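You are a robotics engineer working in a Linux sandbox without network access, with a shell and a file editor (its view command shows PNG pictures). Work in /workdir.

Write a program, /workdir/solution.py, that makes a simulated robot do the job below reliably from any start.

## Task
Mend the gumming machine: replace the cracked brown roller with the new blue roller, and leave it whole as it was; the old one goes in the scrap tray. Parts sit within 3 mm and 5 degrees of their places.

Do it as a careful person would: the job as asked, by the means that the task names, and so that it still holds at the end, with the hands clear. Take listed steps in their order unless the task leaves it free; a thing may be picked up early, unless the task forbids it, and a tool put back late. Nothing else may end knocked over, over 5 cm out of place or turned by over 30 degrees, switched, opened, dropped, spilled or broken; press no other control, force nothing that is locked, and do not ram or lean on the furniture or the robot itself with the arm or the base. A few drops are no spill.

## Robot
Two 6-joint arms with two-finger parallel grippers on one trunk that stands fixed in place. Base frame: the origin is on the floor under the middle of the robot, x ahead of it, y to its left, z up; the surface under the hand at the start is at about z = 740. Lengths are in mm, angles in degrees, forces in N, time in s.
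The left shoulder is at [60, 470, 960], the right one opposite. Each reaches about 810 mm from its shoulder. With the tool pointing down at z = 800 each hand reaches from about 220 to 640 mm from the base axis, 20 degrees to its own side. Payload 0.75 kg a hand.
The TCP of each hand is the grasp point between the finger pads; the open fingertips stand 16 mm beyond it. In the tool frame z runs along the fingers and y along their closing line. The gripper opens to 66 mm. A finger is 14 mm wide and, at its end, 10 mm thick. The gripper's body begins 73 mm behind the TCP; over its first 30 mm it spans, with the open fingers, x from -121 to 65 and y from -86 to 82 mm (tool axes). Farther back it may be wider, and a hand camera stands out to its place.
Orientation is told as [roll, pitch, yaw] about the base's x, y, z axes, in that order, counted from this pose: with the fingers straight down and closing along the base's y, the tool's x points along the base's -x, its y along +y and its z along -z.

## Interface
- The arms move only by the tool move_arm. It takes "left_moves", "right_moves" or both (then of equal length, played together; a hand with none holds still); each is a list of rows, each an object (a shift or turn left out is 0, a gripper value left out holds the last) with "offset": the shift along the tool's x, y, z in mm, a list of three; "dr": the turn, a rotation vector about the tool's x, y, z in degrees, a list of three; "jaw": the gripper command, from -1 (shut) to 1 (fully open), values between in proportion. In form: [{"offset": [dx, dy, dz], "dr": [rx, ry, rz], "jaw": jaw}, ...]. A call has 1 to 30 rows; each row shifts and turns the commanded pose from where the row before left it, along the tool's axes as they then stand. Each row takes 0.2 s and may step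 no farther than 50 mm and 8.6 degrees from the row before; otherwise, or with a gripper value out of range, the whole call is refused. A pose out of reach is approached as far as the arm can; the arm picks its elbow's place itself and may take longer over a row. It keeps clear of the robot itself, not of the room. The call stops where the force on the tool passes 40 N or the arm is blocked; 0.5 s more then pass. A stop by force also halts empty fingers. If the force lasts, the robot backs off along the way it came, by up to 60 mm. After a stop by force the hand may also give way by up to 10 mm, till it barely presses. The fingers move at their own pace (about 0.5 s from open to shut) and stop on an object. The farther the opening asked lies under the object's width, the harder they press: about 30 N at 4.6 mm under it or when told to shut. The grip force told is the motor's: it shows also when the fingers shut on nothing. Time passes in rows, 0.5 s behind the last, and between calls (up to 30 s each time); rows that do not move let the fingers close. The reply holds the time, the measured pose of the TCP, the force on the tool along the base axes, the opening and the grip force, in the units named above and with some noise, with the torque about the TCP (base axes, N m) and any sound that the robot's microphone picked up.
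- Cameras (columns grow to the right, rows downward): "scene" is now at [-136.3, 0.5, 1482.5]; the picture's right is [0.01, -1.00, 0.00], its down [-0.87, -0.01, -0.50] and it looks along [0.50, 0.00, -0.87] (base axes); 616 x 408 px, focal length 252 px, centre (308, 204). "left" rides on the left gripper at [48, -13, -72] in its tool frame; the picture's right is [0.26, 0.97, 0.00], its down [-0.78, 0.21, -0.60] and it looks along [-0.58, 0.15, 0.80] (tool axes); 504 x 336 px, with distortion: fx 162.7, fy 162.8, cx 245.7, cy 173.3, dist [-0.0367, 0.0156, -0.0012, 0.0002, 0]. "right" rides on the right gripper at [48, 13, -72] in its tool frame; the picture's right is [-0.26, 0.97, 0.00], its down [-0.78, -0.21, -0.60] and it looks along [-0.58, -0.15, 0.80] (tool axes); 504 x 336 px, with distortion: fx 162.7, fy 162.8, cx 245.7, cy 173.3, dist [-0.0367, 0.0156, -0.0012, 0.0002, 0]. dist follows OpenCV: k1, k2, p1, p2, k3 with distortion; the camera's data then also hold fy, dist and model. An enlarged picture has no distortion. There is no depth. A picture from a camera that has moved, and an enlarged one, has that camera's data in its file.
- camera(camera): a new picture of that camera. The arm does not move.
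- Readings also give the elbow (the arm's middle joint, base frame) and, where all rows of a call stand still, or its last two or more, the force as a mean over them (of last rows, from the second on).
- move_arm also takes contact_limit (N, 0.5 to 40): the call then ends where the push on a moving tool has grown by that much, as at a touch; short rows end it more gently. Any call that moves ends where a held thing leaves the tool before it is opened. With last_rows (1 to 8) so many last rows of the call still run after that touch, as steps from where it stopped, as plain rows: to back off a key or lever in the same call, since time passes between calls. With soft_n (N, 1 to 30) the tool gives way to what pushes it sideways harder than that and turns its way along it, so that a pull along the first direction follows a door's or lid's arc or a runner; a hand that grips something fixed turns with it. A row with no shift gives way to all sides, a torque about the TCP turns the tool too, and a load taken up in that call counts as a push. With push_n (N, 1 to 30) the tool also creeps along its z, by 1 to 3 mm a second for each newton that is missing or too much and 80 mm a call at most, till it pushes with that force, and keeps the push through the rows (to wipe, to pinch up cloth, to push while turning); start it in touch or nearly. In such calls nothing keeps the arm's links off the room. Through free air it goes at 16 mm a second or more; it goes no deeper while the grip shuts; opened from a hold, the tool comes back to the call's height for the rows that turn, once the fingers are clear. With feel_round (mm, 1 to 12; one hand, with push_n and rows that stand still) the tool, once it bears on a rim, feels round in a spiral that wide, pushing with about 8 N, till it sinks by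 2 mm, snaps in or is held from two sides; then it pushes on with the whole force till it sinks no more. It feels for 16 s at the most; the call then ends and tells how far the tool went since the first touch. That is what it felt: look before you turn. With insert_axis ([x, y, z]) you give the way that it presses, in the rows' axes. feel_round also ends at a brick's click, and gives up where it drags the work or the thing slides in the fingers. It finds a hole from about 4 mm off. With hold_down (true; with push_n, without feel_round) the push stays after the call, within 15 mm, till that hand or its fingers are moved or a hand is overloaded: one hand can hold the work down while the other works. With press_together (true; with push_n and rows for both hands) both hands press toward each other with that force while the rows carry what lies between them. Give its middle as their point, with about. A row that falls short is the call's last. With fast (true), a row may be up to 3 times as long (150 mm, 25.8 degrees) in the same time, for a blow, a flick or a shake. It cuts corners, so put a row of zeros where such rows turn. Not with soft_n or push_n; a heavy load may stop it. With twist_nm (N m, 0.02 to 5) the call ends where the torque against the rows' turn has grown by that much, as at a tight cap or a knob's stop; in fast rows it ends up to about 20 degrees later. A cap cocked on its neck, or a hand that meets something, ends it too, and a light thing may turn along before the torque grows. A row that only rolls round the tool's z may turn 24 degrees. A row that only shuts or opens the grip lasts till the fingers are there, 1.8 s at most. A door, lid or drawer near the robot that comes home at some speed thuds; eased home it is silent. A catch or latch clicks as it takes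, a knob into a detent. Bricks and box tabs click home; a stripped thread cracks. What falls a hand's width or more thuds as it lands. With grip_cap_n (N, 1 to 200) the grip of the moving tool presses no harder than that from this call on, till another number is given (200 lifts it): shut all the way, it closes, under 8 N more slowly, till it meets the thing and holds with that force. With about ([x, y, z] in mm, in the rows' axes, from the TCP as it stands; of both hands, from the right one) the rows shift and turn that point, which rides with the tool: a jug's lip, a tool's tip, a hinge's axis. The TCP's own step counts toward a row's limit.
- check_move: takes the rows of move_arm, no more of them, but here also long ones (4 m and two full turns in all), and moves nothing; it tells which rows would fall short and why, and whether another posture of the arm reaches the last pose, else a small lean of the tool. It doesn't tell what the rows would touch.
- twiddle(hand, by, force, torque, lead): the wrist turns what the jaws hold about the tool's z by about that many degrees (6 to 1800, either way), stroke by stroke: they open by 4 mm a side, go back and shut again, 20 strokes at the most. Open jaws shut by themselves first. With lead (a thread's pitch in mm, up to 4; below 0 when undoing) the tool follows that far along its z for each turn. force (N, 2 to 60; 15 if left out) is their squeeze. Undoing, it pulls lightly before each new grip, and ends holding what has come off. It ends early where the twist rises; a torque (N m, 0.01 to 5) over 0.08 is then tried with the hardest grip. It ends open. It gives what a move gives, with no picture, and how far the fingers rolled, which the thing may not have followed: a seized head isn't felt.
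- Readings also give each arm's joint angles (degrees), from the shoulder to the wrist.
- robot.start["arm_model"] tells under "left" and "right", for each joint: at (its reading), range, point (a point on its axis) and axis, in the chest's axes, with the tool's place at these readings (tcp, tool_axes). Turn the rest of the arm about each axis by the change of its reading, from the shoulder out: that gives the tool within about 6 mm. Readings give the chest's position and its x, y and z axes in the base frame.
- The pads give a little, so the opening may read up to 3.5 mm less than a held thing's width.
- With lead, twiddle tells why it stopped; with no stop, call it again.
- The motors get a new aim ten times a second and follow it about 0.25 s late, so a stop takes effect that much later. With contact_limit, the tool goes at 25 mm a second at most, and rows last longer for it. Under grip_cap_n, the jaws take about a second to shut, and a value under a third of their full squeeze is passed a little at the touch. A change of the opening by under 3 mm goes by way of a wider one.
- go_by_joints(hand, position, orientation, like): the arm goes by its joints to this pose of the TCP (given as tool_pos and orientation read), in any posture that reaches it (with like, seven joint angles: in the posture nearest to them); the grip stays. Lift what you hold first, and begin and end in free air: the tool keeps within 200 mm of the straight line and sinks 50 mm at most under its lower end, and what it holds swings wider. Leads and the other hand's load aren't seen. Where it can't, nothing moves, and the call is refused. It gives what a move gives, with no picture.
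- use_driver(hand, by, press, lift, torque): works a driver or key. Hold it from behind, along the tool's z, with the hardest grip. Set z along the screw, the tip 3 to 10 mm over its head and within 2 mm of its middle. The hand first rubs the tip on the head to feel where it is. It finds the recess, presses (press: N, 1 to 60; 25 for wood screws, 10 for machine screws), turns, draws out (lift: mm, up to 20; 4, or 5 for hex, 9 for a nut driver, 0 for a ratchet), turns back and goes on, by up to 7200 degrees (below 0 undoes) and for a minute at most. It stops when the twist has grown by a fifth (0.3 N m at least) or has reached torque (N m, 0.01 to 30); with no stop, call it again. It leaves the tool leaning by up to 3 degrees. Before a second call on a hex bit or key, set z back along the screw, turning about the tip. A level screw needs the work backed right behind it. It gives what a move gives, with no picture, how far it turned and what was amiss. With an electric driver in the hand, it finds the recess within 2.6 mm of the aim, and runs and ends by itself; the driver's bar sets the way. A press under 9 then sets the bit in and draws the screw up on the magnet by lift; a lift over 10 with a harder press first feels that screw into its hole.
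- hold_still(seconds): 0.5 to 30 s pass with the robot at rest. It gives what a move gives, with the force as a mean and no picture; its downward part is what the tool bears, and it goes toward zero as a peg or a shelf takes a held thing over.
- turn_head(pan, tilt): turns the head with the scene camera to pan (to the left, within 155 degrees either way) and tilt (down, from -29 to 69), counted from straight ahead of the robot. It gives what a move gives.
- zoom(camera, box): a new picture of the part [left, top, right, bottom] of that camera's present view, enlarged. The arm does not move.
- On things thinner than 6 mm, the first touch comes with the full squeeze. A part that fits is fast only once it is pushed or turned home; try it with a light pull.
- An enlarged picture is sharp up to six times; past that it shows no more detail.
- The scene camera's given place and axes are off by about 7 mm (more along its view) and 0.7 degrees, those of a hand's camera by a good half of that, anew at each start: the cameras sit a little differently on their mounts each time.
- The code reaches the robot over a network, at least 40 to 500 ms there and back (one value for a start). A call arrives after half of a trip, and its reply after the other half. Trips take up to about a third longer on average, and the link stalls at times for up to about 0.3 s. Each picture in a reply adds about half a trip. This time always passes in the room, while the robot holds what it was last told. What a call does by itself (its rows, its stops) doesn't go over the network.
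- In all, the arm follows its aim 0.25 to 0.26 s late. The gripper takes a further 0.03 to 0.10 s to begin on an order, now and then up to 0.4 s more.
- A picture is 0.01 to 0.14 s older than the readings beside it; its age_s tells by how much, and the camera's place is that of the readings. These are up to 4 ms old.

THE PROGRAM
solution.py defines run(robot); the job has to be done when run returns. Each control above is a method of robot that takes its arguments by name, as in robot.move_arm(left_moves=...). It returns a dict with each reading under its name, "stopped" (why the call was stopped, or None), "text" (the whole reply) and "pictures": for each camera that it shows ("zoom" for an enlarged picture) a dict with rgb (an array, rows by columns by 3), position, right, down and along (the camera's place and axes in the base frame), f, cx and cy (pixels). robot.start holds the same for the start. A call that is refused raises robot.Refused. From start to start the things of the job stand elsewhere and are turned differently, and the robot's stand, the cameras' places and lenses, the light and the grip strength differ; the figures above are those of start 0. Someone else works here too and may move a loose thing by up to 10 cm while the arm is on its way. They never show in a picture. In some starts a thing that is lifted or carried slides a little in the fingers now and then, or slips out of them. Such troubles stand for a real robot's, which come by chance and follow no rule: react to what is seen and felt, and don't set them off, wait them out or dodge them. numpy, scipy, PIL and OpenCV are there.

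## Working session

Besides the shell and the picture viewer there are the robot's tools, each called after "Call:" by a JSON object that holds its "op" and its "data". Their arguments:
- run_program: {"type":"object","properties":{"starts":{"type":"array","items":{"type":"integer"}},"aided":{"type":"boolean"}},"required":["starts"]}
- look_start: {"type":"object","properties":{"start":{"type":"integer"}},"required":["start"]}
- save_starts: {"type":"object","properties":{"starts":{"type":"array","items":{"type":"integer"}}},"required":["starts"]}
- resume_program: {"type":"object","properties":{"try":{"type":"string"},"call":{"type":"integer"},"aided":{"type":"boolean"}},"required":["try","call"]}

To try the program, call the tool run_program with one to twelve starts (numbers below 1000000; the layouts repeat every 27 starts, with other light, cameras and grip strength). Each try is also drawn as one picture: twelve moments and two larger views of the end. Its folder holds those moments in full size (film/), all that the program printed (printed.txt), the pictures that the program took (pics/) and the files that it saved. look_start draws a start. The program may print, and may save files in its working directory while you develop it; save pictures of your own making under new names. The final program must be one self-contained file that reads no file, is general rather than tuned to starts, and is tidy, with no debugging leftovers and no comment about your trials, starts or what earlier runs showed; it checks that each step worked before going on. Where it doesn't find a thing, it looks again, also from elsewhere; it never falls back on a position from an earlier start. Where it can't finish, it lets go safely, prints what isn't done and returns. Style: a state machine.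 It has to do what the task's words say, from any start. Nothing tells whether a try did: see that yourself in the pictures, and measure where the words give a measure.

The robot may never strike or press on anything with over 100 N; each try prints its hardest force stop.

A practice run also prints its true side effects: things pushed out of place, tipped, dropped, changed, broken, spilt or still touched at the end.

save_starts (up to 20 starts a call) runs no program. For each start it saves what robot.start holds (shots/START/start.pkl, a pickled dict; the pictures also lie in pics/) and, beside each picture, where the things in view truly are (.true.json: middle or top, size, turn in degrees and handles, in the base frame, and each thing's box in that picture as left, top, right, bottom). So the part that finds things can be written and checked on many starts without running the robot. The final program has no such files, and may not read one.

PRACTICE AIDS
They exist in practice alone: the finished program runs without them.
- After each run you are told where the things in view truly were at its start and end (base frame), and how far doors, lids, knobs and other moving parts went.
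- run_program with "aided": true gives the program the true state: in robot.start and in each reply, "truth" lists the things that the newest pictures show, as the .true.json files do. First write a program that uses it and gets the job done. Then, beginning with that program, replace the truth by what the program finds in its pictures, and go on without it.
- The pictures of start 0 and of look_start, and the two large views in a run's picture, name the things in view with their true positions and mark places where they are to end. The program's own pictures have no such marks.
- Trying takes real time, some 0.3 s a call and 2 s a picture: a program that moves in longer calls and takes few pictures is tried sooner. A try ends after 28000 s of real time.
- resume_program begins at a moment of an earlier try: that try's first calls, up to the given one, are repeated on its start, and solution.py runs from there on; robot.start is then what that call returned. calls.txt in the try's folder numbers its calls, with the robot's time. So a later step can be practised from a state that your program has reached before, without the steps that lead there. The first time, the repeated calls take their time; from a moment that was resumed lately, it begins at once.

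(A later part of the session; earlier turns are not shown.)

```bash
cd /workdir/dev; cat p7_world.py
```

```text
# ---------------------------------------------------------------- what is where

BENCH = 740.0
LOW = 30.0      # how high an unknown thing on the bench is taken to be
CELL = 2.0
CELLS = grid(np.arange(140, 800, CELL), np.arange(-660, 620, CELL), [BENCH]).reshape(330, 640, 3)
WORK_AREA = grid((220, 740), (-560, 520), [BENCH])
FINGER_VIEW = np.array([(-120, 0, 0), (40, 0, 20), (0, 50, 0), (0, -50, 0)])

# How far a thing may be from where it is thought to be, along and about its own axes.
GUESS_SPREADS = {'furniture': (6, 6, 0, 0, 0, 4), 'roller': (7, 11, 5, 5, 0, 5),
                 'pipe': (6, 11, 4, 5, 10, 5), 'cap': (4, 4, 0, 0, 0, 15)}
LOOSE_SPREADS = {'furniture': (3, 3, 0, 0, 0, 1.5), 'roller': (3, 3, 3, 3, 0, 2),
                 'pipe': (3, 3, 1, 0.5, 0, 2), 'cap': (3, 3, 0.5, 0, 0, 6)}
HELD_SPREADS = {'roller': (0.3, 2, 1.5, 2.5, 0, 0.3), 'pipe': (0.3, 2, 1.5, 2.5, 1, 0.3),
                'cap': (0.4, 1.5, 1.5, 3, 0.7, 0.7)}
SEATED_SPREADS = {'roller': (0, 0, 3, 1, 0, 0), 'pipe': (0, 0.5, 3, 1, 0, 0), 'cap': (0.5, 1.5, 2.5, 2, 2, 2)}
STAYING_SPREADS = (2, 2, 0, 0, 0, 1.5)
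TUMBLED_SPREADS = (3, 3, 3, 3, 8, 3)


def kind_of(name):
    return PARTS[name].kind if name in PARTS else 'furniture'


def cell_of(points):
    index = np.rint((points[..., :2] - CELLS[0, 0, :2]) / CELL).astype(int)
    return np.clip(index[..., 0], 0, CELLS.shape[0] - 1), np.clip(index[..., 1], 0, CELLS.shape[1] - 1)


def disc(radius):
    return cv2.getStructuringElement(cv2.MORPH_ELLIPSE, (2 * int(round(radius / CELL)) + 1,) * 2)


def along_sight(eye, point, height):
    """Where a camera's line of sight to a point has a height."""
    rise = np.asarray(height)[..., None] - eye[2, 3]
    return eye[:3, 3] + (point - eye[:3, 3]) * rise / (point[..., 2:] - eye[2, 3])


def rod_pose(middle, axis):
    across = unit(np.cross(axis, Z))
    return pose(middle, np.c_[across, unit(axis), np.cross(across, unit(axis))])


def rollings(name, T):
    """A part's pose, turned about its length in those ways that show differently."""
    return [T @ pose(R=turn(Y * roll)) for roll in ((0, -45, 45, 90) if name == 'pipe' else (0,))]


def height_map(things):
    heights = np.zeros(CELLS.shape[:2], np.float32)
    for name, T in things:
        corners, eye = apply(T, SHAPES[name].corners), T[:3, 3] + Z * 1e6
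        area = tuple(slice(a, b + 1) for a, b in zip(cell_of(corners.min(0)), cell_of(corners.max(0))))
        reach = SHAPES[name].hits(apply(inv(T), eye), (CELLS[area].reshape(-1, 3) - eye) @ T[:3, :3])[0]
        heights[area] = np.maximum(heights[area], ((1 - reach) * (eye[2] - BENCH)).reshape(heights[area].shape))
    return heights


class World:
    """Keeps the poses of the things and brings them up to date from pictures."""

    def __init__(self, robot, hands):
        self.robot, self.hands, self.poses = robot, hands, {}
        self.lens, self.scene_error, self.colour = None, np.eye(4), {}
        self.bench = self.clutter = self.backdrop = self.unchanged = self.intact = None

    def turn_head(self, pan, tilt):
        self.robot.turn_head(pan=pan, tilt=tilt)
        self.lens = View(self.robot.camera(camera='scene')['pictures']['scene'], 'scene', 1)

    def camera(self, name):
        if name == 'scene':
            return self.lens.told @ self.scene_error
        return self.hands[name].tool @ self.hands[name].mount

    def corners(self, name):
        return apply(self.poses[name], SHAPES[name].corners)

    def seat(self, name):
        return self.poses['machine'] @ PARTS[name].seat

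    def goal(self, name):
        return self.poses['tray'] @ pose(Z * (4 + PARTS[name].foot)) if name == 'brown roller' else self.seat(name)

    def holder(self):
        return next((hand for hand in self.hands.values() if hand.held), None)

    def bodies(self, poses, tools):
        """The shapes and poses of everything known, the grippers included, and the poses of the cameras."""
        shapes, frames = {name: SHAPES[name] for name in poses}, dict(poses, scene=self.camera('scene'))
        for side, tool in tools.items():
            hand = self.hands[side]
            frames[side] = tool @ hand.mount
            for name, shape, shift in ((' +', FINGERS[1], 0.5), (' -', FINGERS[-1], -0.5), (' body', BODIES[side], 0)):
                shapes[side + name], frames[side + name] = shape, tool @ pose(Y * shift * hand.opening)
        return shapes, frames

    def now(self):
        """The tools' poses; what they hold goes with them."""
        tools = {side: hand.tool for side, hand in self.hands.items()}
        for side, hand in self.hands.items():
            if hand.held:
                self.poses[hand.held] = tools[side] @ hand.grip
        return tools

    def bench_colour(self, camera, picture):
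        """The bench's colour in a picture, from the spots where nothing known covers it."""
        view, eye = View(picture, camera, 1), self.camera(camera)
        pixels = np.stack(np.meshgrid(*[np.linspace(4, n - 5, 30) for n in view.size]), -1).reshape(-1, 2)
        rays = np.c_[(pixels - view.centre) / view.f, np.ones(len(pixels))] @ eye[:3, :3].T
        spots = eye[:3, 3] + rays * ((BENCH - eye[2, 3]) / np.minimum(rays[:, 2:], -1e-3))
        colours = sample(picture['rgb'].astype(np.float32), pixels)
        middle = self.poses['machine'][:3, 3] if 'machine' in self.poses else WORK_AREA.mean(0)
        bare = np.all(np.abs(spots - middle - (-15, 50, 0))[:, :2] < (135, 400), 1)
        if self.bench is not None:
            bare &= (self.bench[cell_of(spots)] > 0) & (self.clutter[cell_of(spots)] == 0)
        shapes, frames = self.bodies(self.poses, self.now())
        for name, shape in shapes.items():
            T = inv(frames[name])
            bare &= shape.hits(apply(T, eye[:3, 3]), rays @ T[:3, :3].T)[0] == np.inf
        known = self.colour.get(camera, self.colour.get('scene'))
        if known is not None:
            red, yellow, light = tones(colours / known)
            bare &= (np.hypot(red, yellow) < 0.3) & (light > -0.7)
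        if bare.sum() < 12:
            return np.median(colours, 0) if known is None else known
        colours = colours[bare]
        self.colour[camera] = np.median(colours[colours.mean(1) >= np.percentile(colours.mean(1), 35)], 0)
        return self.colour[camera]

    def snap(self, camera, points, margin=1.25):
        """A picture enlarged on some points."""
        lens = self.lens if camera == 'scene' else self.hands[camera].lens
        pixels = np.clip(lens.pixels(apply(inv(self.camera(camera)), points)), 0, lens.size)
        half = lens.size / 2 * np.clip(np.max(np.ptp(pixels, axis=0) * margin / lens.size), 1 / 6, 0.8)
        middle = np.clip((pixels.min(0) + pixels.max(0)) / 2, half, lens.size - half)
        reply = self.robot.zoom(camera=camera, box=[float(v) for v in (*(middle - half), *(middle + half))])
        picture = reply['pictures']['zoom']
        if camera != 'scene':
            self.hands[camera].pictured(picture)
        return View(picture, camera, self.bench_colour(camera, picture))

    def on_bench(self, mask, wide):
        """Marks the bench's cells at which some pixels of the scene camera's view point."""
        pixels = wide.pixels(apply(inv(self.camera('scene')), CELLS))
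        return ((sample(mask.astype(np.float32), pixels) > 0.5) & wide.inside(pixels)).astype(np.uint8)

    def overview(self):
        """The scene camera's wide view. It also tells where a lost part can't be:
        where all looks as it first did, and none of the things of the job was then."""
        wide = self.snap('scene', WORK_AREA, 1)
        if self.backdrop is not None:
            same = np.abs(cv2.GaussianBlur(wide.rgb, (0, 0), 1.0) - self.backdrop).max(2) < 0.12
            self.unchanged = cv2.erode(self.on_bench(same, wide), disc(12))
        return wide

    def hand_view(self, hand):
        return self.snap(hand.side, apply(hand.tool, FINGER_VIEW))

    def load_view(self, hand):
        """The scene camera's view of the machine and of what a hand holds over it."""
        self.now()
        return self.snap('scene', np.vstack([self.corners('machine'), self.corners(hand.held)]), 1.1)

    def fit(self, views, loose, hand=None, fixed=(), rough=True, slack=1.5, seed=0):
        """Fits the poses of loose things (each with its spreads), and the hand's, to the views."""
        tools = self.now()
        root = np.linalg.cholesky(hand.doubt() * slack ** 2 + np.diag([0.6] * 3 + [0.2] * 3) ** 2) if hand else None
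        free = {name: np.flatnonzero(spread) for name, spread in loose.items()}
        spread = np.concatenate([np.ones(6 if hand else 0), *[np.take(loose[name], free[name]) for name in loose]])

        def place(x):
            poses, moved = dict(self.poses), dict(tools)
            if hand:
                moved[hand.side], x = bridged(tools[hand.side], root @ x[:6]), x[6:]
                if hand.held:
                    poses[hand.held] = moved[hand.side] @ hand.grip
            for name, index in free.items():
                change = np.zeros(6)
                change[index], x = x[:len(index)], x[len(index):]
                resting = kind_of(name) == 'cap' and not (hand and hand.held == name)
                poses[name] = bridged(poses[name], change) if resting else poses[name] @ step(change)
            return self.bodies(poses, moved)[1]

        fit = Fit(views, self.bodies(self.poses, tools)[0], [*loose, *fixed], place, spread, rough, seed)
        if hand:
            fit.tool = fit.frames[hand.side + ' body']
            fit.scatter = root @ np.linalg.inv(fit.information)[:6, :6] @ root.T
        return fit

    def find_mount(self, hand, least):
        """Measures from the fingertips in its picture where a hand's camera sits.
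        Tells whether more than the share `least` of their outline showed."""
        view = self.snap(hand.side, apply(hand.tool, grid((-14, 14), (-45, 45), (-10, 20))))
        view.rgb *= 0.65        # This makes the fingers' lit faces count as black too.
        tips = {str(side): finger_tip(side) for side in BOTH}
        frames = {str(side): pose(Y * side * hand.opening / 2) for side in BOTH}
        fit = Fit([view], tips, list(tips), lambda x: {hand.side: step(x) @ hand.told_mount, **frames},
                  [4, 4, 4, 0.2, 0.2, 0.2])
        if fit.score > least:
            hand.mount = fit.frames[hand.side]
        return fit.score > least

    def look(self, hand, loose=(), from_afar=False):
        """Measures where the hand truly is, and where the loose things named lie or how they sit in the hand.
        Returns how well the pictures bear out each thing that should show in them."""
        views = [self.hand_view(hand), self.load_view(hand)] if from_afar else [self.hand_view(hand)]
        spreads = {name: HELD_SPREADS[kind_of(name)] if name == hand.held else
                   TUMBLED_SPREADS if self.tumbled(name) else LOOSE_SPREADS[kind_of(name)] for name in loose}
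        fixed = [name for name in self.poses
                 if name not in (*loose, hand.held) and (name in ('machine', 'rest') or self.in_machine(name))]
        fits = []
        for seed, slack in enumerate((1, 1.8, 1, 3)):
            wider = {name: np.multiply(spread, slack) for name, spread in spreads.items()}
            fits.append(self.fit(views, wider, hand, fixed, True, 1.5 * slack, seed))
            fit = max(fits, key=lambda f: f.score + sum(f.support[n] for n in loose))
            if fit.score > 0.5 and all(fit.support[n] > 0.5 for n in loose):
                break
        support = {n: fit.support[n] for n in fit.fitted if fit.count[n] > 5}
        if fit.score > 0.35:
            hand.note(hand.read, fit.tool, fit.scatter)
            for name in loose:
                if support.get(name, 0) > 0.3:
                    self.poses[name] = fit.frames[name]
                    if name == hand.held:
                        hand.grip = inv(fit.tool) @ fit.frames[name]
        self.now()
        return support

    def covered(self, view, names):
        """Marks the pixels of a view that show some things."""
        covered = np.zeros(view.size[::-1], np.uint8)
        for name in names:
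            for solid in SHAPES[name].solids:
                pixels = view.pixels(apply(inv(self.camera(view.camera)) @ self.poses[name], solid.corners))
                cv2.fillConvexPoly(covered, cv2.convexHull(np.rint(pixels).astype(np.int32)), 1)
        return covered

    def guesses(self, name, view, height, count=4):
        """The likeliest few poses of a thing that lies level with its origin so high over the bench."""
        to_camera = inv(self.camera(view.camera))
        spots, yaws = CELLS[35:290:3, 50:590:3].reshape(-1, 3) + Z * height, np.arange(-90, 90, 7.5)
        spots = spots[view.inside(view.pixels(apply(to_camera, spots)))]
        scores = np.zeros((len(spots), len(yaws)))
        unexplained = 1 - self.covered(view, [other for other in self.poses if other in PARTS and other != name])
        for material, weight, shown, beside in marks(name):
            chance = cv2.GaussianBlur((likeness(material, view.rgb) * unexplained).astype(np.float32), (0, 0), 1.5)
            for i, yaw in enumerate(yaws):
                offsets = np.vstack([shown, beside]) @ (to_camera[:3, :3] @ turn(Z * yaw)).T
                pixels = view.pixels(apply(to_camera, spots)[:, None] + offsets)
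                values = sample(chance, pixels)
                scores[:, i] += weight * (values[:, :len(shown)].mean(1) - values[:, len(shown):].mean(1))
        if self.unchanged is not None and name in PARTS:
            lines = along_sight(self.camera(view.camera), spots[:, None], BENCH + np.arange(10, 150, 10.0))
            scores[self.unchanged[cell_of(along_sight(self.camera('scene'), lines, BENCH))].all(1)] = 0
        found = []
        while len(found) < count and scores.size and scores.max() > 0.15:
            spot, yaw = np.unravel_index(np.argmax(scores), scores.shape)
            found.append(flat(*spots[spot], yaws[yaw]))
            scores[np.linalg.norm(spots - spots[spot], axis=1) < 45] = 0
        return found

    def find_machine(self):
        """Finds the machine with its parts in it. It stands level on the bench,
        which shows the scene camera's error."""
        names = ['machine', *(name for name in PARTS if name != 'blue roller')]
        seats = {name: PARTS[name].seat if name in PARTS else np.eye(4) for name in names}
        for guess in self.guesses('machine', self.overview(), 0):
            view, eye = self.snap('scene', apply(guess, SHAPES['machine'].corners)), self.camera('scene')
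            for seed in range(3):
                fit = Fit([view], {name: SHAPES[name] for name in names}, names,
                          lambda x: dict({name: guess @ step(x) @ seats[name] for name in names}, scene=eye),
                          [12, 8, 12, 0.8, 0.8, 4], True, seed)
                if fit.score > 0.55:
                    seen = fit.frames['machine']
< truncated lines 280-289 >
...It mustn't be another part over again, nor the bright gum pan, nor a roller without its bushes."""
        T, view = fit.frames[name], fit.views[0]
        twin = any(np.linalg.norm((T - other)[:3, 3]) < 12
                   for part, other in self.poses.items() if part in PARTS and part != name)
        if twin or fit.count[name] < 10:
            return False
        if name == 'brown roller' and self.lies_on(T, 'tray'):      # The tray tints its outline, but not its middle.
            axis = view.pixels(apply(inv(self.camera(view.camera)) @ T, grid([0], np.arange(-80, 81, 10), [0])))
            if likeness('brown', sample(view.rgb, axis)).mean() > 0.25:
                return fit.support[name] > 0.3
        pan = name == 'steel roller' and np.all(np.abs((inv(self.poses['machine']) @ T)[:3, 3]) < (47, 40, 70))
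        return fit.support[name] > least and (fit.count['brass'] < 10 and not pan or fit.support['brass'] > 0.1)

    def confirm(self, name, guesses, view, spreads, least=0.5):
        """Fits one thing to a view, starting from each of some guesses. Of the results that the picture bears out,
        it keeps the one that explains the most, and tells how well it is borne out (0 if there is none)."""
        before, fits = self.poses.pop(name, None), []
        for seed, guess in itertools.product(range(2), guesses):
            if not fits or len(guesses) > 1:
                self.poses[name] = guess
                fit = self.fit([view], {name: spreads}, seed=seed)
                fits += [fit] * int(self.likely(name, fit, least))
        best = max(fits, key=lambda fit: fit.merit(name), default=None)
        self.poses[name] = best.frames[name] if best else before
        if self.poses[name] is None:
            del self.poses[name]
        return best.support[name] if best else 0

    def stayed(self, name, wide):
        """Whether a loose thing still shows where it was, or else is hidden."""
        fit = self.fit([wide], {name: STAYING_SPREADS}, rough=False)
        return fit.support[name] > 0.25 or fit.count[name] < 0.2 * SHAPES[name].length.sum() / 25

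    def slid(self, name, view):
        """A rod looks much the same when it is shifted along its axis.
        Tells whether a view shows that it is, and takes that up."""
        shapes, frames = self.bodies(self.poses, self.now())
        fits = [Fit([view], shapes, [name], lambda x: {**frames, name: frames[name] @ pose(x + Y * shift)},
                    (0.5, 2, 0.5), False) for shift in sorted(range(-105, 106, 7), key=abs)]
        best = max(fits, key=lambda fit: fit.merit(name))
        shift = (inv(frames[name]) @ best.frames[name])[1, 3]
        if abs(shift) < 6 or best.merit(name) < 1.15 * abs(fits[0].merit(name)) + 3:
            return False
        self.poses[name] = frames[name] @ pose(Y * shift)
        if self.holder():
            self.holder().grip = self.holder().grip @ pose(Y * shift)
        return True

    def relocate(self, name, wide, handled):
        """Brings a loose thing's pose up to date: it is sought where it was, and then all over a wide view.
        One that was just handled gets a close look in any case."""
        if name in self.poses:
            last = [self.poses[name]]
            if name not in PARTS:       # The tray's and the rest's edges look much the same when shifted lengthwise.
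                astray = [T for T in self.guesses(name, wide, 0, 1) if np.linalg.norm((T - last[0])[:3, 3]) > 14]
                if astray and self.find(name, wide):
                    return True
            if not handled and self.confirm(name, last, wide, STAYING_SPREADS, 0.45):
                return True
            close = self.snap(wide.camera, self.corners(name), 1.4)
            if any(self.confirm(name, last, close, np.multiply(STAYING_SPREADS, slack)) for slack in (1, 3)):
                return True
            del self.poses[name]
        return self.find(name, wide)

    def stances(self, name, guess, eye):
        """Poses of a part that show about as the guess would: a cap on each of its faces,
        a rod sloping to or from the eye, or level on top of something."""
        line = along_sight(eye, guess[:3, 3], BENCH + np.arange(10, 160, 2.0))
        if kind_of(name) == 'cap':
            over = line[:, 2] - BENCH - height_map(self.poses.items())[cell_of(line)]
            faces = [(12, turn(X * tilt)) for tilt in (0, 58, 90, 180, -90, -58)]
            faces += [(foot, turn(Z * yaw) @ turn(Y * tilt))
                      for foot, tilt in ((16, 46), (19, 90)) for yaw in range(0, 360, 45)]
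            poses = [pose(spot - Z * (height - foot), guess[:3, :3] @ R) for foot, R in faces
                     for spot, height in zip(line, over) if -0.5 <= height - foot < 1.5]
        else:
            away = unit(np.cross(guess[:3, 1], np.cross(line[0] - line[1], guess[:3, 1])))
            poses = [guess, *(rod_pose(line[30], guess[:3, 1] + slope * away) for slope in (-0.8, -0.4, 0, 0.4, 0.8))]
            clear = self.gaps_under(name, line, np.tile(guess[:3, 1], (len(line), 1))).min(1) > -1.5
            on_top = line[1:][clear[1:] & ~clear[:-1]]
            poses += [pose(spot, guess[:3, :3]) for spot in on_top if spot[2] > guess[2, 3] + 15]
        poses += [self.seat(name)] * int(np.linalg.norm(line - self.seat(name)[:3, 3], axis=1).min() < 25)
        return [rolled for T in poses for rolled in rollings(name, T)]

    def find(self, name, wide):
        """Looks for a thing all over a wide view, and at the likely places closely."""
        kind, eye = kind_of(name), self.camera(wide.camera)
        for guess in self.guesses(name, wide, {'furniture': 0, 'roller': 22, 'pipe': 9, 'cap': 12}[kind]):
            close = self.snap(wide.camera, apply(guess, SHAPES[name].corners), 1.4)
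            stances = self.stances(name, guess, eye) if name in PARTS else [guess]
            support = self.confirm(name, stances, close, GUESS_SPREADS[kind])
            if support and kind in ('roller', 'pipe') and not self.seated(name):
                for trust, least in ((0, support - 0.12), (0.6, 0.4)):
                    borne = rollings(name, self.borne(name, eye, trust))
                    if self.confirm(name, borne, close, (2, 2, 1, 0.5, 10 * (kind == 'pipe'), 1), least):
                        break
                else:
                    if support < 0.58:      # A faint likeness that nothing bears is no rod.
                        del self.poses[name]
                        continue
                T = self.poses[name]
                if T[2, 2] > 0.95 and abs(T[2, 1]) < 0.02:
                    self.poses[name] = flat(*T[:3, 3], yaw_of(T))
            if support:
                return True
        return False

    def end_play(self, name, view):
        """Measures, if its ends show, how far along its axis a seated roller lies
        from where the intact machine had its own."""
        seat, shifts = self.seat(name), np.arange(-5, 5.1, 0.25)

        def ends(view, eye, shifts):
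            down = unit(np.cross(seat[:3, 3] - eye[:3, 3], seat[:3, 1]))
            along = np.outer(BOTH, np.arange(81, 93.6, 0.5)) + np.reshape(shifts, (-1, 1, 1))
            points = seat[:3, 3] + along[..., None, None] * seat[:3, 1]
            points = points - np.arange(9)[:, None] * down * np.sign(down[2])
            light = sample(np.log(view.rgb.mean(2) + 0.2), view.pixels(apply(inv(eye), points)))
            return unit(np.diff(light, axis=2).reshape(len(along), 2, -1))
        match = np.sum(ends(*self.intact, [0]) * ends(view, self.camera('scene'), shifts), 2).mean(1)
        if match.max() > 0.35:
            found = seat[1, 3] + shifts[np.argmax(match)]
            self.poses[name] = shifted(self.poses[name], Y * (found - self.poses[name][1, 3]))

    def inspect(self, name, view):
        """Measures whether a part that was just put into the machine is down in its seat.
        Tells whether it shows at all."""
        down = self.fit([view], {name: (0.3, 1, 0.5, 0, 0, 0)}, rough=False)
        free = self.fit([view], {name: SEATED_SPREADS[kind_of(name)]})
        higher = free.frames[name][2, 3] > self.poses[name][2, 3] + 1
        if higher and free.support[name] > max(down.support[name] + 0.1, 0.4):
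            self.poses[name] = free.frames[name]
        return max(down.support[name], free.support[name]) > 0.3

    def gaps_under(self, name, middles, axes):
        """For rods with these middles and axes: how far each half is over what lies under it."""
        heights = height_map(thing for thing in self.poses.items() if thing[0] != name)
        ys, share = np.linspace(-112, 112, 58), np.array([-0.8, -0.45, 0, 0.45, 0.8])
        radius = np.where(np.abs(ys) < 90, PARTS[name].foot, 8.5)[:, None, None]
        belly = (middles[:, None, None] + axes[:, None, None] * ys[:, None, None] + radius
                 * (unit(np.cross(axes, Z))[:, None, None] * share[:, None] - Z * np.sqrt(1 - share[:, None] ** 2)))
        return (belly[..., 2] - BENCH - heights[cell_of(belly)]).reshape(len(middles), 2, -1).min(2)

    def borne(self, name, eye, trust):
        """One picture leaves a rod's ends free along the lines of sight. This gives the pose in which both halves bear
        on what lies under them. A degree off the axis that was seen counts as much as a gap of `trust` mm."""
        heights = BENCH + np.arange(6, 210, 1.5)
        ends = [along_sight(eye, apply(self.poses[name], Y * 112 * end), heights) for end in BOTH]
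        first, second = np.reshape(np.broadcast_arrays(ends[0][:, None], ends[1]), (2, -1, 3))
        stretch = np.abs(np.linalg.norm(first - second, axis=1) - 224)
        near = stretch < max(6, stretch.min() + 1)
        middles, axes, stretch = (first + second)[near] / 2, unit(first - second)[near], stretch[near]
        gaps = np.abs(self.gaps_under(name, middles, axes)).sum(1)
        turned = np.degrees(np.linalg.norm(axes - self.poses[name][:3, 1], axis=1))
        best = np.argmin(gaps + 0.7 * stretch + 3 * np.abs(axes[:, 2]) + trust * turned)
        return rod_pose(middles[best], axes[best])

    def map_bench(self, wide):
        """Maps the bench's top, and what stands on it that is none of the things known.
        What is large and stands behind the machine is taken for an instruction board, which leans back."""
        smooth = cv2.GaussianBlur(wide.rgb, (0, 0), 1.0)
        red, yellow, light = tones(smooth)
        slope = np.linalg.norm(np.gradient(np.log(smooth + 0.03), axis=(0, 1)), axis=0).max(2)
        plain = (np.hypot(red, yellow) < 0.16) & (red + yellow > -0.12) & (np.abs(light + 0.15) < 0.45) & (slope < 0.03)
        covered = self.covered(wide, self.poses)
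        if self.backdrop is None and all(name in self.poses for name in PARTS):
            self.backdrop = np.where(covered[..., None], np.inf, smooth)
        plain, covered = self.on_bench(plain, wide), self.on_bench(covered, wide)
        labels = ndimage.label(cv2.morphologyEx(plain & ~covered, cv2.MORPH_OPEN, disc(4)))[0]
        around = apply(self.poses['machine'], grid((-80, -70, 0, 160), np.arange(-170, 171, 10), [0]))
        by_machine = labels[cell_of(around)]
        bare = np.isin(labels, by_machine[by_machine > 0]).astype(np.uint8)
        if not bare.any():
            raise Setback("the bench doesn't show")
        bench = cv2.fillConvexPoly(np.zeros_like(bare), cv2.convexHull(cv2.findNonZero(bare)), 1)
        self.bench = bench if self.bench is None else self.bench | bench
        known = bare | cv2.dilate(covered, disc(12))
        strange = cv2.morphologyEx(1 - (known | plain & self.bench), cv2.MORPH_OPEN, disc(7))
        behind = CELLS[..., 0] > self.poses['machine'][0, 3] + 70
        low = strange & (cv2.erode(self.bench, disc(8)) | behind)
        boards = cv2.morphologyEx((1 - known) * behind, cv2.MORPH_OPEN, np.ones((80, 25), np.uint8))
        boards |= cv2.morphologyEx(boards & self.bench, cv2.MORPH_CLOSE, np.ones((1, 61), np.uint8))
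        slopes = boards * np.minimum(LOW + 2 * CELL * np.cumsum(boards, 0), 270)
        self.clutter = np.maximum(LOW * low, slopes).astype(np.float32)

    def avoid(self, place):
        """Keeps a place free of parts till the bench is mapped anew."""
        self.clutter[np.linalg.norm(CELLS[..., :2] - place[:2, 3], axis=2) < 25] = LOW

    def in_machine(self, name):
        """Whether a part lies in or on the machine, if only with one end."""
        if name not in self.poses:
            return False
        along = np.outer((0, -0.9, -0.5, 0.5, 0.9), Y * SHAPES[name].corners[:, 1].max())
        x, y, z = apply(inv(self.poses['machine']) @ self.poses[name], along).T
        return bool(np.any((np.abs(x) < 45) & (np.abs(y) < 125) & (z > (15, 45, 45, 45, 45))))

    def seated(self, name):
        """Whether a part is in its seat, or nearly."""
        known = name in PARTS and name in self.poses
        return known and np.linalg.norm(self.poses[name][:3, 3] - self.seat(name)[:3, 3]) < 5

    def tumbled(self, name):
        """Whether a part that isn't round lies on none of its broad faces."""
        up = np.abs(self.poses[name][2, :3])
        return {'pipe': up[2], 'cap': up.max()}.get(kind_of(name), 1) < 0.995

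    def loose(self):
        """The things that are neither in their seats nor in a hand."""
        return [name for name in ('tray', 'rest', *PARTS)
                if not self.seated(name) and all(hand.held != name for hand in self.hands.values())]

    def lies_on(self, T, name):
        """Whether a place is over the tray or the rest."""
        half = SHAPES[name].corners.max(0)[:2]
        return name in self.poses and bool(np.all(np.abs(apply(inv(self.poses[name]), T[:3, 3])[:2]) < half))

    def covers(self, other, name):
        """Whether one part has to be out of the machine before another can get to its goal."""
        if other not in PARTS or other == name or not self.in_machine(other):
            return False
        if name == 'brown roller':
            return self.in_machine(name) and self.poses[other][2, 3] > self.poses[name][2, 3]
        return other == 'brown roller' or PARTS[other].seat[2, 3] > PARTS[name].seat[2, 3]

    def done(self, name):
        """Whether a part lies where the job wants it."""
        if name not in self.poses or 'tray' not in self.poses or self.holder() and self.holder().held == name:
            return False
        if name == 'brown roller':
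            ends = apply(inv(self.poses['tray']) @ self.poses[name], [Y * 115, Y * -115])
            return bool(np.all(np.abs(ends) < (62, 142, 32)))
        T = inv(self.seat(name)) @ self.poses[name]
        straight = np.abs(T[1, 1]) if kind_of(name) == 'roller' else min(abs(T[0, 0]), abs(T[1, 1]), T[2, 2])
        return np.linalg.norm(T[:3, 3]) < 2.6 and straight > np.cos(np.radians(4))

    def next_part(self):
        return next((name for name in PARTS if not self.done(name)), None)
```

```bash
cd /workdir/dev; cat p6_hand.py; cat ev.sh; ./ev.sh 28 147 | head -120
```

```text
class Hand(Drive):
    """An arm with what its camera has shown of where the fingers truly are."""

    # Spreads of the joints' zero errors, of the tool's shift and turn on the wrist and of the shoulder's place,
    FAULTS = np.array([2, 2.5, 3.5, 5, 3.5, 3.5, 2, 2, 2.5, 0.6, 0.6, 0.6, 7, 7, 3])
    LOCAL = np.diag([1.2, 1.2, 1.2, 0.3, 0.3, 0.3]) ** 2      # and of what these leave unexplained.

    def __init__(self, robot, side):
        super().__init__(robot, side)
        self.lens = View(robot.start['pictures'][side], side, 1)
        self.mount = self.told_mount = inv(self.read) @ self.lens.told
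        self.held, self.grip, self.loads, self.calibrated = None, None, 0, False
        self.faults, self.sightings = np.zeros(len(self.FAULTS)), []
        typical = pose((430, -self.sign * 150, 900), POINTING_DOWN)
        self.note(typical, typical, np.diag([10, 10, 10, 30, 30, 30]) ** 2.0)

    def load(self, name, grip):
        """Takes up that the hand holds a part, with this pose in the tool's frame, or nothing."""
        self.held, self.grip, self.loads = name, grip, self.loads + 1
        self.lift = self.weight()

    def weight(self):
        return PARTS[self.held].weight if self.held else 0.0

    def holds(self, name, grip):
        """Whether the shut fingers stand as far apart as a part is wide at a grip."""
        return abs(self.opening + 1 - width_at(name, grip)) < 4.5

    def let_go(self, opening):
        """Opens a little at first, so that a finger stops what rolls off, and then wide enough to back off clear."""
        self.lift = 0.0
        self.relax()
        self.send([self.aim] * 4, self.opening + 5.5)
        self.send([self.aim], opening)
        self.load(None, None)

    def pictured(self, picture):
        """A picture's camera data tell how the motors read when it was taken."""
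        self.read = View(picture, self.side, 1).told @ inv(self.told_mount)

    def modelled(self, q, faults):
        x = faults * self.FAULTS
        return shifted(self.forward(q + x[:6]) @ step(x[6:12]), x[12:])

    def slopes(self, q):
        base = self.modelled(q, self.faults)
        return np.array([gap(base, self.modelled(q, self.faults + d)) for d in np.eye(len(self.faults)) * 0.01]).T * 100

    def likeness(self, q, load):
        """How far the unexplained error at these joint angles goes with that at each sighting."""
        apart = np.sum((np.array([s[0] for s in self.sightings]) - q) ** 2, 1)
        same = np.array([s[1] == load for s in self.sightings])
        return np.exp(-apart / 1250) * (0.8 + 0.2 * same) + 0.15 * np.exp(-apart / 18) * same

    def note(self, read, true, scatter):
        """Takes up that the tool was seen at the true pose while the motors read the other."""
        self.sightings = self.sightings[:1] + self.sightings[1:][-29:]
        self.sightings.append((self.joints(read), self.loads, true, scatter + np.diag([0.25] * 3 + [0.07] * 3) ** 2))
        rest = np.kron([self.likeness(*s[:2]) for s in self.sightings], self.LOCAL)
        rest += linalg.block_diag(*[s[3] for s in self.sightings])
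        for _ in range(3 if len(self.sightings) < 5 else 1):
            self.table = np.vstack([self.slopes(s[0]) for s in self.sightings])
            misses = np.concatenate([gap(self.modelled(s[0], self.faults), s[2]) for s in self.sightings])
            self.inverse = np.linalg.inv(self.table @ self.table.T + rest)
            self.weights = self.inverse @ (misses + self.table @ self.faults)
            self.faults = self.table.T @ self.weights

    def truly(self, q):
        local = self.LOCAL @ (self.likeness(q, self.loads) @ self.weights.reshape(-1, 6))
        return bridged(self.modelled(q, self.faults), local)

    @property
    def tool(self):
        return self.truly(self.joints(self.read))

    def doubt(self):
        """The scatter of the tool's true pose."""
        q = self.joints(self.read)
        slopes = self.slopes(q)
        link = slopes @ self.table.T + np.kron(self.likeness(q, self.loads), self.LOCAL)
        return slopes @ slopes.T + 1.15 * self.LOCAL - link @ self.inverse @ link.T

    def joints_for(self, true):
        """The readings at which the tool truly has a pose, or comes nearest to it."""
        x = self.faults * self.FAULTS
        goal = true
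        for _ in range(3):
            bare = shifted(goal, -x[12:]) @ inv(step(x[6:12]))
            q = self.joints(self.within_reach(bare, 604)) - x[:6]
            goal = bridged(true, gap(self.truly(q), self.modelled(q, self.faults)))
        return q

    def as_read(self, true):
        return self.forward(self.joints_for(true))

    def strain(self, tools):
        """For each true pose: how near it takes the joints to their limits (inf beyond them)."""
        x = self.faults * self.FAULTS
        bare = shifted(tools, -x[12:]) @ inv(step(x[6:12]))
        _, shoulder, elbow, roll, pitch, spin = np.moveaxis(self.joints(bare) - x[:6], -1, 0)
        beyond = (np.linalg.norm(self.wrist(bare), axis=-1) > 601) | (elbow < 30) | (elbow > 160) | (shoulder > 67.5)
        beyond |= (pitch < 20) | (pitch > 120) | (np.abs(roll) > 100) | (np.abs(spin) > 165)
        near = 3 * ramp(elbow, 58, 30) ** 2 + 2 * ramp(pitch, 40, 20) + ramp(np.abs(spin), 120, 165)
        return np.where(beyond, np.inf, near)

    def go(self, *path, pace=35.0, opening=None):
        """Moves the true tool along straight lines through the poses."""
        reads, last = [], self.tool
        for goal in path:
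            count = rows_for(last, goal, 70, 25)
            reads += [self.as_read(between(last, goal, (i + 1) / count)) for i in range(count)]
            last = goal
        self.run(reads, pace, opening)

    def go_exactly(self, goal, within=1.2, tries=4):
        if np.linalg.norm(self.miss(self.as_read(goal))) > 4:
            self.go(goal, pace=10)
        self.settle(self.as_read(goal), within, tries)

    def swing(self, start, goal):
        """The poses from one pose to another, turning about the vertical the way round that the wrist allows."""
        change, M = self.joints(goal) - self.joints(start), goal[:3, :3] @ start[:3, :3].T
        near = self.sign * (change[0] - change[5])
        yaw = near + wrap(np.degrees(np.arctan2(M[1, 0] - M[0, 1], M[0, 0] + M[1, 1])) - near)
        unturned = pose(goal[:3, 3], turn(Z * -yaw) @ goal[:3, :3])
        shares = np.linspace(0, 1, 2 + int(abs(yaw) // 20))[1:]
        return [bridged(between(start, unturned, share), np.r_[0, 0, 0, Z * yaw * share]) for share in shares]

    def creep(self, goal, most, stride=6.0, until=None):
        """Goes straight up or down to a pose in strides. Against what resists it leans along the vertical alone,
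        by `most` newtons at the most. Tells whether it got there, or heard the sound `until`."""
        way, push = np.sign(goal[2, 3] - self.tool[2, 3]), 0.0
        try:
            for _ in range(80):
                left = (goal[2, 3] - self.tool[2, 3]) * way
                if left < 1 or until and self.has_heard(until):
                    return True
                if push > most:
                    break
                ahead = shifted(goal, -Z * way * max(left - stride, 0))
                self.lift = self.weight() + way * push
                self.nudge(self.as_read(ahead), 0.9, 0)
                short = (ahead[2, 3] - self.tool[2, 3]) * way
                push *= 0.6 if short < 0.4 * min(stride, left) else 1
                push += np.clip(0.4 * (short - 0.1 * stride), -3, 2.5)
            return False
        finally:
            self.lift = self.weight()

    def draw_up(self, goal):
        """Lifts straight up. If the load jams, the arm eases off and begins anew. Tells whether it got there."""
        for most in (8, 10, 12, 16):
            if self.creep(goal, most):
                return True
            self.relax()
        return False
#!/bin/sh
# ev.sh run start : moves, setbacks and the poses of parts after setbacks
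python - "$@" <<'PY'
import sys,re
L=open('/workdir/runs/%03d_start%s/log.txt'%(int(sys.argv[1]),sys.argv[2])).read().split('\n')
lo=int(sys.argv[3]) if len(sys.argv)>3 else 0; name=None; show=False; out=[]
for l in L:
    l=re.sub(' +',' ',l)
    if not re.match(r'\d+ ',l) or int(l.split()[0])<lo: continue
    m=re.match(r'(\d+) move ([a-z ]+?) (left|right) cost (\S+) (take.*) \S+s$',l)
    if m: name=m[2]; out.append(('\n' if show else ' | ')+f'{m[1]} {name} {m[3][0].upper()} {m[4]}'+(' '+m[5]+'\n' if show else '')); show=False
    elif 'INJECTED' in l or 'SETBACK' in l and 'purpose' not in l: out.append('\n'+l[:95]); show=True
    elif show and name and re.match(r'\d+ pose '+name,l): out.append('\n'+l)
print(re.sub('\n+','\n',''.join(out)))
PY
 | 18 left cap L 3.3 | 60 right cap R 1.7 | 98 pipe R 4.1 | 137 steel roller R 17.7
165 SETBACK stopped in row 10 (right hand): the held thing left the tool; the commanded pose is
189 steel roller R 34.7 take [-46.5 -7. 83.2 -92.4 20.2 9.6] put [-160.1 136.6 21.6 90. 0.3 30. ]
206 SETBACK the steel roller isn't between the fingers
225 steel roller R 30.1 take [-0.8 8.2 84.4 91.2 -0.1 8. ] put [-160. 121.9 20.7 90. 0.1 8. ]
 | 231 steel roller L 6.8 | 237 steel roller L 6.2
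242 SETBACK the steel roller isn't where it was
259 steel roller R 32.0 take [ -0.3 -22.1 81.8 -88.1 -0.2 11.1] put [-160.3 120.9 20.5 -90. 0.1 8. ]
 | 267 steel roller R 33.2 | 272 steel roller L 7.3
295 SETBACK the steel roller isn't between the fingers
313 steel roller R 32.1 take [-1.2 6.4 85. 90.6 -0. 16. ] put [-139.9 150.7 21.3 80. 2.9 15.7]
 | 317 steel roller L 6.4 | 324 steel roller L 5.7
328 SETBACK the steel roller isn't where it was
351 steel roller R 17.4 take [-25.4 -9. 115.4 90.6 -0. 8. ] put [-160. 106.9 20.7 90. 0.1 8. ]
 | 358 steel roller R 17.5
372 SETBACK the steel roller isn't between the fingers
389 steel roller L 19.6 take [-42. 22.3 79.5 -93.3 8.3 -24.3] put [-160. 99.9 21. -90. 0.1 16. ]
 | 395 steel roller L 18.5 | 401 steel roller L 4.7
417 SETBACK the steel roller isn't between the fingers
435 steel roller R 18.0 take [-1.6 8.6 84.3 90.8 -0. 8. ] put [-160. 106.9 20.7 90. 0.1 8. ]
 | 440 steel roller L 6.7 | 450 steel roller L 5.8 | 456 steel roller R 17.6 | 464 steel roller R 18.1 | 470 steel roller R 17.7 | 478 steel roller R 18.1 | 480 steel roller R 18.2 | 482 steel roller R 18.1 | 488 steel roller L 18.5 | 491 steel roller R 17.8 | 499 steel roller R 17.7 | 506 steel roller L 18.3 | 512 steel roller R 17.7 | 521 steel roller L 18.2 | 527 steel roller R 17.7 | 535 steel roller R 17.6 | 539 steel roller R 17.8 | 544 steel roller L 18.3 | 547 steel roller R 18.2 | 551 steel roller R 17.7 | 555 steel roller R 17.6
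571 SETBACK the steel roller isn't between the fingers
589 steel roller R 17.8 take [-1.8 8.7 84.1 91.3 -0.1 10.1] put [-160. 106.9 20.7 90. 0.1 8. ]
 | 593 steel roller L 7.2
611 SETBACK the steel roller isn't between the fingers
627 steel roller R 21.0 take [-37.3 34. 69.1 78.6 2.8 6.2] put [-160. 146.6 20.9 90. 0.4 44. ]
 | 640 steel roller L 19.6 | 650 steel roller L 5.6 | 657 steel roller L 6.0
671 SETBACK stopped in row 3 (left hand): the force on the tool passed its limit at 40 N (the r
688 steel roller R 29.8 take [ 0.6 -10.5 76.7 -90.5 0.1 6.5] put [-160.2 133.9 20.5 -90. 0.1 8. ]
 | 694 steel roller L 6.7 | 704 steel roller R 28.4 | 717 steel roller R 28.4
```

```bash
cd /workdir/dev; awk '$1>=130 && $1<=190' ../runs/028_start147/log.txt | cut -c1-220 | head -70; sed -n 150,170p ../runs/028_start147/calls.txt | cut -c1-200
```

```text
130     creep [-118.6    1.8    9. ] miss [ 1.2  1.8  2.9  0.8 -0.6 -0. ] lift -1.1 op 16.6
130 RELEASE ('pipe', 'right')
134 SURVEY 
136   fit [50] tray sc 0.82 tra0.85/63 x [0. 0. 0.] err[ 0.6 -1.5  0.3] 0.3s
136   fit [51] rest sc 0.83 res0.84/132 x [ 0. -0. -0.]  0.5s
136   fit [52] blue roller sc 0.66 blu0.73/17 bra0.69/6 x [-0.   0.1  0. ] err[-1.4 -0.1 -0.   0.2] 0.5s
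137   fit [53] pipe sc 0.86 pip0.87/174 x [-0.3 -1.3  0.1] err[-0.2 -0.4  0.   0.5] 0.4s
137   fit [54] left cap sc 0.68 lef0.76/15 x [-0. -0.  0.] err[-0.5 -0.6  0.   0.8] 0.3s
137   fit [55] right cap sc 0.71 rig0.81/14 x [-0. -0. -0.] err[-0.3 -0.9  0.   0.1] 0.3s
137   pose brown roller [ 0.  0. 46.] 0.5 err[0. 0. 0. 0.]
137   pose steel roller [ 0.  0. 79.] 0.5 err[0. 0. 0. 0.]
137   pose tray [ -24.4 -227.5    0. ] 80.9 err[ 0.6 -1.5  0.3]
137   pose rest [ 58.  322.5   0. ] 3.5 
137   pose blue roller [ 18.6 171.9  18. ] -89.3 err[-1.4 -0.1 -0.   0.2]
137   pose pipe [-119.2    0.6    9. ] -9.9 err[-0.2 -0.4  0.   0.5]
137   pose left cap [-109.5  297.4   12. ] -29.7 err[-0.5 -0.6  0.   0.8]
137   pose right cap [ -47.3 -328.9   12. ] -0.4 err[-0.3 -0.9  0.   0.1]
137 CHOOSE 
137  move steel roller right cost 17.7 take [ 0.   1.9 84.7 90.5  0.   8. ] put [-160.   106.9   20.7   90.     0.1    8. ] 1.2s
137 REACH ('steel roller', 'right')
139   fit [56] machine sc 0.79 ste0.73/54 mac0.83/120 res0.87/115 bro0.24/19 bra0.60/4 x [-0.   0.   0.   0.1 -0.1 -0.1]  1.1s
141   fit [57] machine sc 0.81 ste0.79/59 mac0.81/136 res0.85/110 bro0.71/21 bra0.57/4 x [-0.2 -0.3  0.   0.  -0.   0. ]  0.9s
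143   fit [58] machine sc 0.79 ste0.80/52 mac0.78/149 res0.80/71 bro0.85/23 bra0.57/3 x [-0.2 -0.4  0.2 -0.1 -0.2  0. ]  0.9s
143 GRASP ('steel roller', 'right')
146     creep [ 0.2  1.4 83.6] miss [ 0.2 -0.4 -1.  -0.  -0.5  0.3] lift 0.0 op 49.5
147 LIFT ('steel roller', 'right')
148     creep [-0.1 -0.7 79.7] miss [-0.3 -0.8 -5.2 -0.3  0.2  0.1] lift 4.5 op 29.3
149     creep [ 0.4  0.1 85.3] miss [ 0.2  0.  -0.4 -0.4  0.4 -0. ] lift 6.3 op 29.3
150     creep [ 0.   1.2 88.2] miss [-0.2  1.  -3.1 -0.2  0.2 -0. ] lift 5.5 op 29.3
151     creep [ 0.2  0.9 93. ] miss [-0.   0.7 -1.2 -0.2  0.1 -0. ] lift 6.5 op 29.3
152     creep [ 0.1  0.9 97.2] miss [-0.2  0.7 -1.8 -0.2 -0.1  0. ] lift 5.9 op 29.3
153     creep [  0.3   1.  101.1] miss [ 0.   0.8 -2.1 -0.1 -0.2  0. ] lift 5.9 op 29.3
154     creep [  0.1   0.6 105.6] miss [-0.1  0.5 -1.5 -0.1 -0.3  0. ] lift 5.9 op 29.3
155     creep [  0.8   0.8 111.8] miss [ 0.6  0.7  0.3 -0.3 -0.2 -0. ] lift 5.7 op 29.3
156     creep [  0.4   0.2 116.2] miss [ 0.2  0.1 -1.5 -0.3 -0.2  0. ] lift 4.9 op 29.3
157     creep [  1.4   0.8 123.2] miss [ 1.2  0.7  1.1 -0.  -0.6  0. ] lift 5.1 op 29.3
158     creep [  1.   -0.1 127.7] miss [ 0.7 -0.2 -1.4 -0.4 -0.4  0.1] lift 4.2 op 29.3
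159     creep [  0.9  -0.6 131.1] miss [ 0.7 -0.7 -2.5 -0.6 -0.2 -0.1] lift 4.7 op 29.3
160     creep [  2.2   1.3 138.4] miss [ 2.   1.2  1.4 -0.4 -0.3 -0.2] lift 5.5 op 29.3
161     creep [  1.6   1.  142.4] miss [ 1.3  0.9 -1.5 -0.3 -0.4 -0.1] lift 4.3 op 29.3
162     creep [  1.6   1.  142.8] miss [ 1.3  0.9 -1.1 -0.3 -0.4 -0.1] lift 4.8 op 29.3
163     creep [  1.6   0.5 143.1] miss [ 1.3  0.4 -0.8 -0.3 -0.4 -0.1] lift 5.0 op 29.3
164 CARRY ('steel roller', 'right')
165 STOP stopped in row 10 (right hand): the held thing left the tool; the commanded pose is now the measured one
165 HEARD thud, thud
165 SETBACK stopped in row 10 (right hand): the held thing left the tool; the commanded pose is now the measured one
165 RECOVER ('steel roller', 'right')
169 SURVEY 
171   fit [59] tray sc 0.82 tra0.84/63 x [ 0. -0.  0.] err[ 0.6 -1.5  0.3] 0.3s
171   fit [60] rest sc 0.82 res0.84/132 x [-0. -0. -0.]  0.5s
171   fit [61] blue roller sc 0.65 blu0.73/17 bra0.69/6 x [-0.  0.  0.] err[-1.3 -0.1 -0.   0.2] 0.4s
172   fit [62] steel roller sc 0.29 ste0.30/69 bra0.00/11 x [  4.2   7.6   1.  -13.5  19. ] err[-430.3 2439.9  748.    77.8] 0.3s
172   fit [63] steel roller sc 0.27 ste0.28/96 bra0.00/18 x [  6.1 -11.6   5.5   9.2  -0. ] err[-459.1 2428.4  793.9   83.9] 0.3s
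172   fit [64] steel roller sc 0.32 ste0.33/111 bra0.00/17 x [14.9 -9.1  5.9 -0.6 13.3] err[-453.2 2430.6  797.9   85.7] 0.3s
172   fit [65] steel roller sc 0.32 ste0.32/132 bra0.04/24 x [14.  27.4  6.  -7.5  9.1] err[-455.8 2464.7  801.    67.6] 0.3s
172   fit [66] steel roller sc 0.28 ste0.29/117 bra0.01/22 x [12.3 30.7  8.8 -5.5 10.2] err[-450.4 2465.4  794.2   56.1] 0.3s
172   fit [67] steel roller sc 0.36 ste0.36/127 bra0.01/22 x [-1.  18.   5.  -4.7 14.7] err[-463.1 2454.1  790.3   50.8] 0.3s
172   fit [68] steel roller sc 0.41 ste0.42/112 bra0.00/12 x [13.3  5.5  4.8 -5.7  9.7] err[-437.6 2440.1  773.8   68.2] 0.3s
172   fit [69] steel roller sc 0.32 ste0.33/53 bra0.00/9 x [13.4 19.6  4.9 -7.6 10.1] err[-421.  2451.8  751.9   68.6] 0.3s
172   fit [70] steel roller sc 0.24 ste0.25/97 bra0.01/18 x [  9.9 -11.1   7.2   7.4   1.7] err[-455.5 2429.6  795.7   86. ] 0.3s
172   fit [71] steel roller sc 0.34 ste0.35/123 bra0.00/18 x [15.3  8.7  5.5 -7.7  9.1] err[-456.7 2447.3  802.8   81. ] 0.3s
172   fit [72] steel roller sc 0.37 ste0.38/114 bra0.00/18 x [ -2.9 -18.2  -0.2   3.5  -6.3] err[-473.1 2419.2  794.8   52.1] 0.3s
172   fit [73] steel roller sc 0.35 ste0.35/124 bra0.00/23 x [ 0.6 -7.2 -0.4  6.3 -9.5] err[-471.1 2430.4  796.7   35.4] 0.3s
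172   fit [74] steel roller sc 0.36 ste0.37/125 bra0.00/21 x [-2.3 19.2  5.  -4.2 14.8] err[-463.7 2455.5  789.7   50.8] 0.3s
172   fit [75] steel roller sc 0.29 ste0.29/130 bra0.00/25 x [  7.1 -10.9   2.8   4.5  -5.9] err[-443.9 2423.7  771.8   52.5] 0.3s
173   fit [76] steel roller sc 0.36 ste0.37/84 bra0.00/12 x [ -1.7 -19.8  -1.3  -9.2  13.8] err[-436.  2460.6  745.7   72.3] 0.3s
173   fit [77] steel roller sc 0.35 ste0.36/108 bra0.00/17 x [ 3.6 -6.5  3.9 15.4 -7.5] err[-463.1 2477.   795.1   73.4] 0.3s
173   fit [78] steel roller sc 0.42 ste0.43/119 bra0.00/21 x [ 19.1 -16.9  12.   -5.   -3.3] err[-446.6 2467.3  801.4   68.5] 0.3s
173   fit [79] steel roller sc 0.39 ste0.40/124 bra0.00/19 x [ 22.1 -11.6   8.   -1.3   0.1] err[-447.6 2470.5  803.    58.6] 0.4s
173   fit [80] steel roller sc 0.34 ste0.34/116 bra0.00/20 x [ 20.1 -12.4   8.3  -1.9   3. ] err[-452.4 2468.4  806.6   48.3] 0.4s
150 287.7 s move_arm
151 288.9 s move_arm
152 290.0 s move_arm
153 291.2 s move_arm
154 292.3 s move_arm
155 293.5 s move_arm
156 294.6 s move_arm
157 295.8 s move_arm
158 296.9 s move_arm
159 298.0 s move_arm
160 299.2 s move_arm
161 300.3 s move_arm
162 301.4 s move_arm
163 302.6 s move_arm
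164 304.2 s move_arm
165 307.7 s move_arm
166 308.8 s move_arm
167 309.9 s move_arm
168 311.0 s move_arm
169 312.6 s move_arm
170 317.6 s move_arm
```

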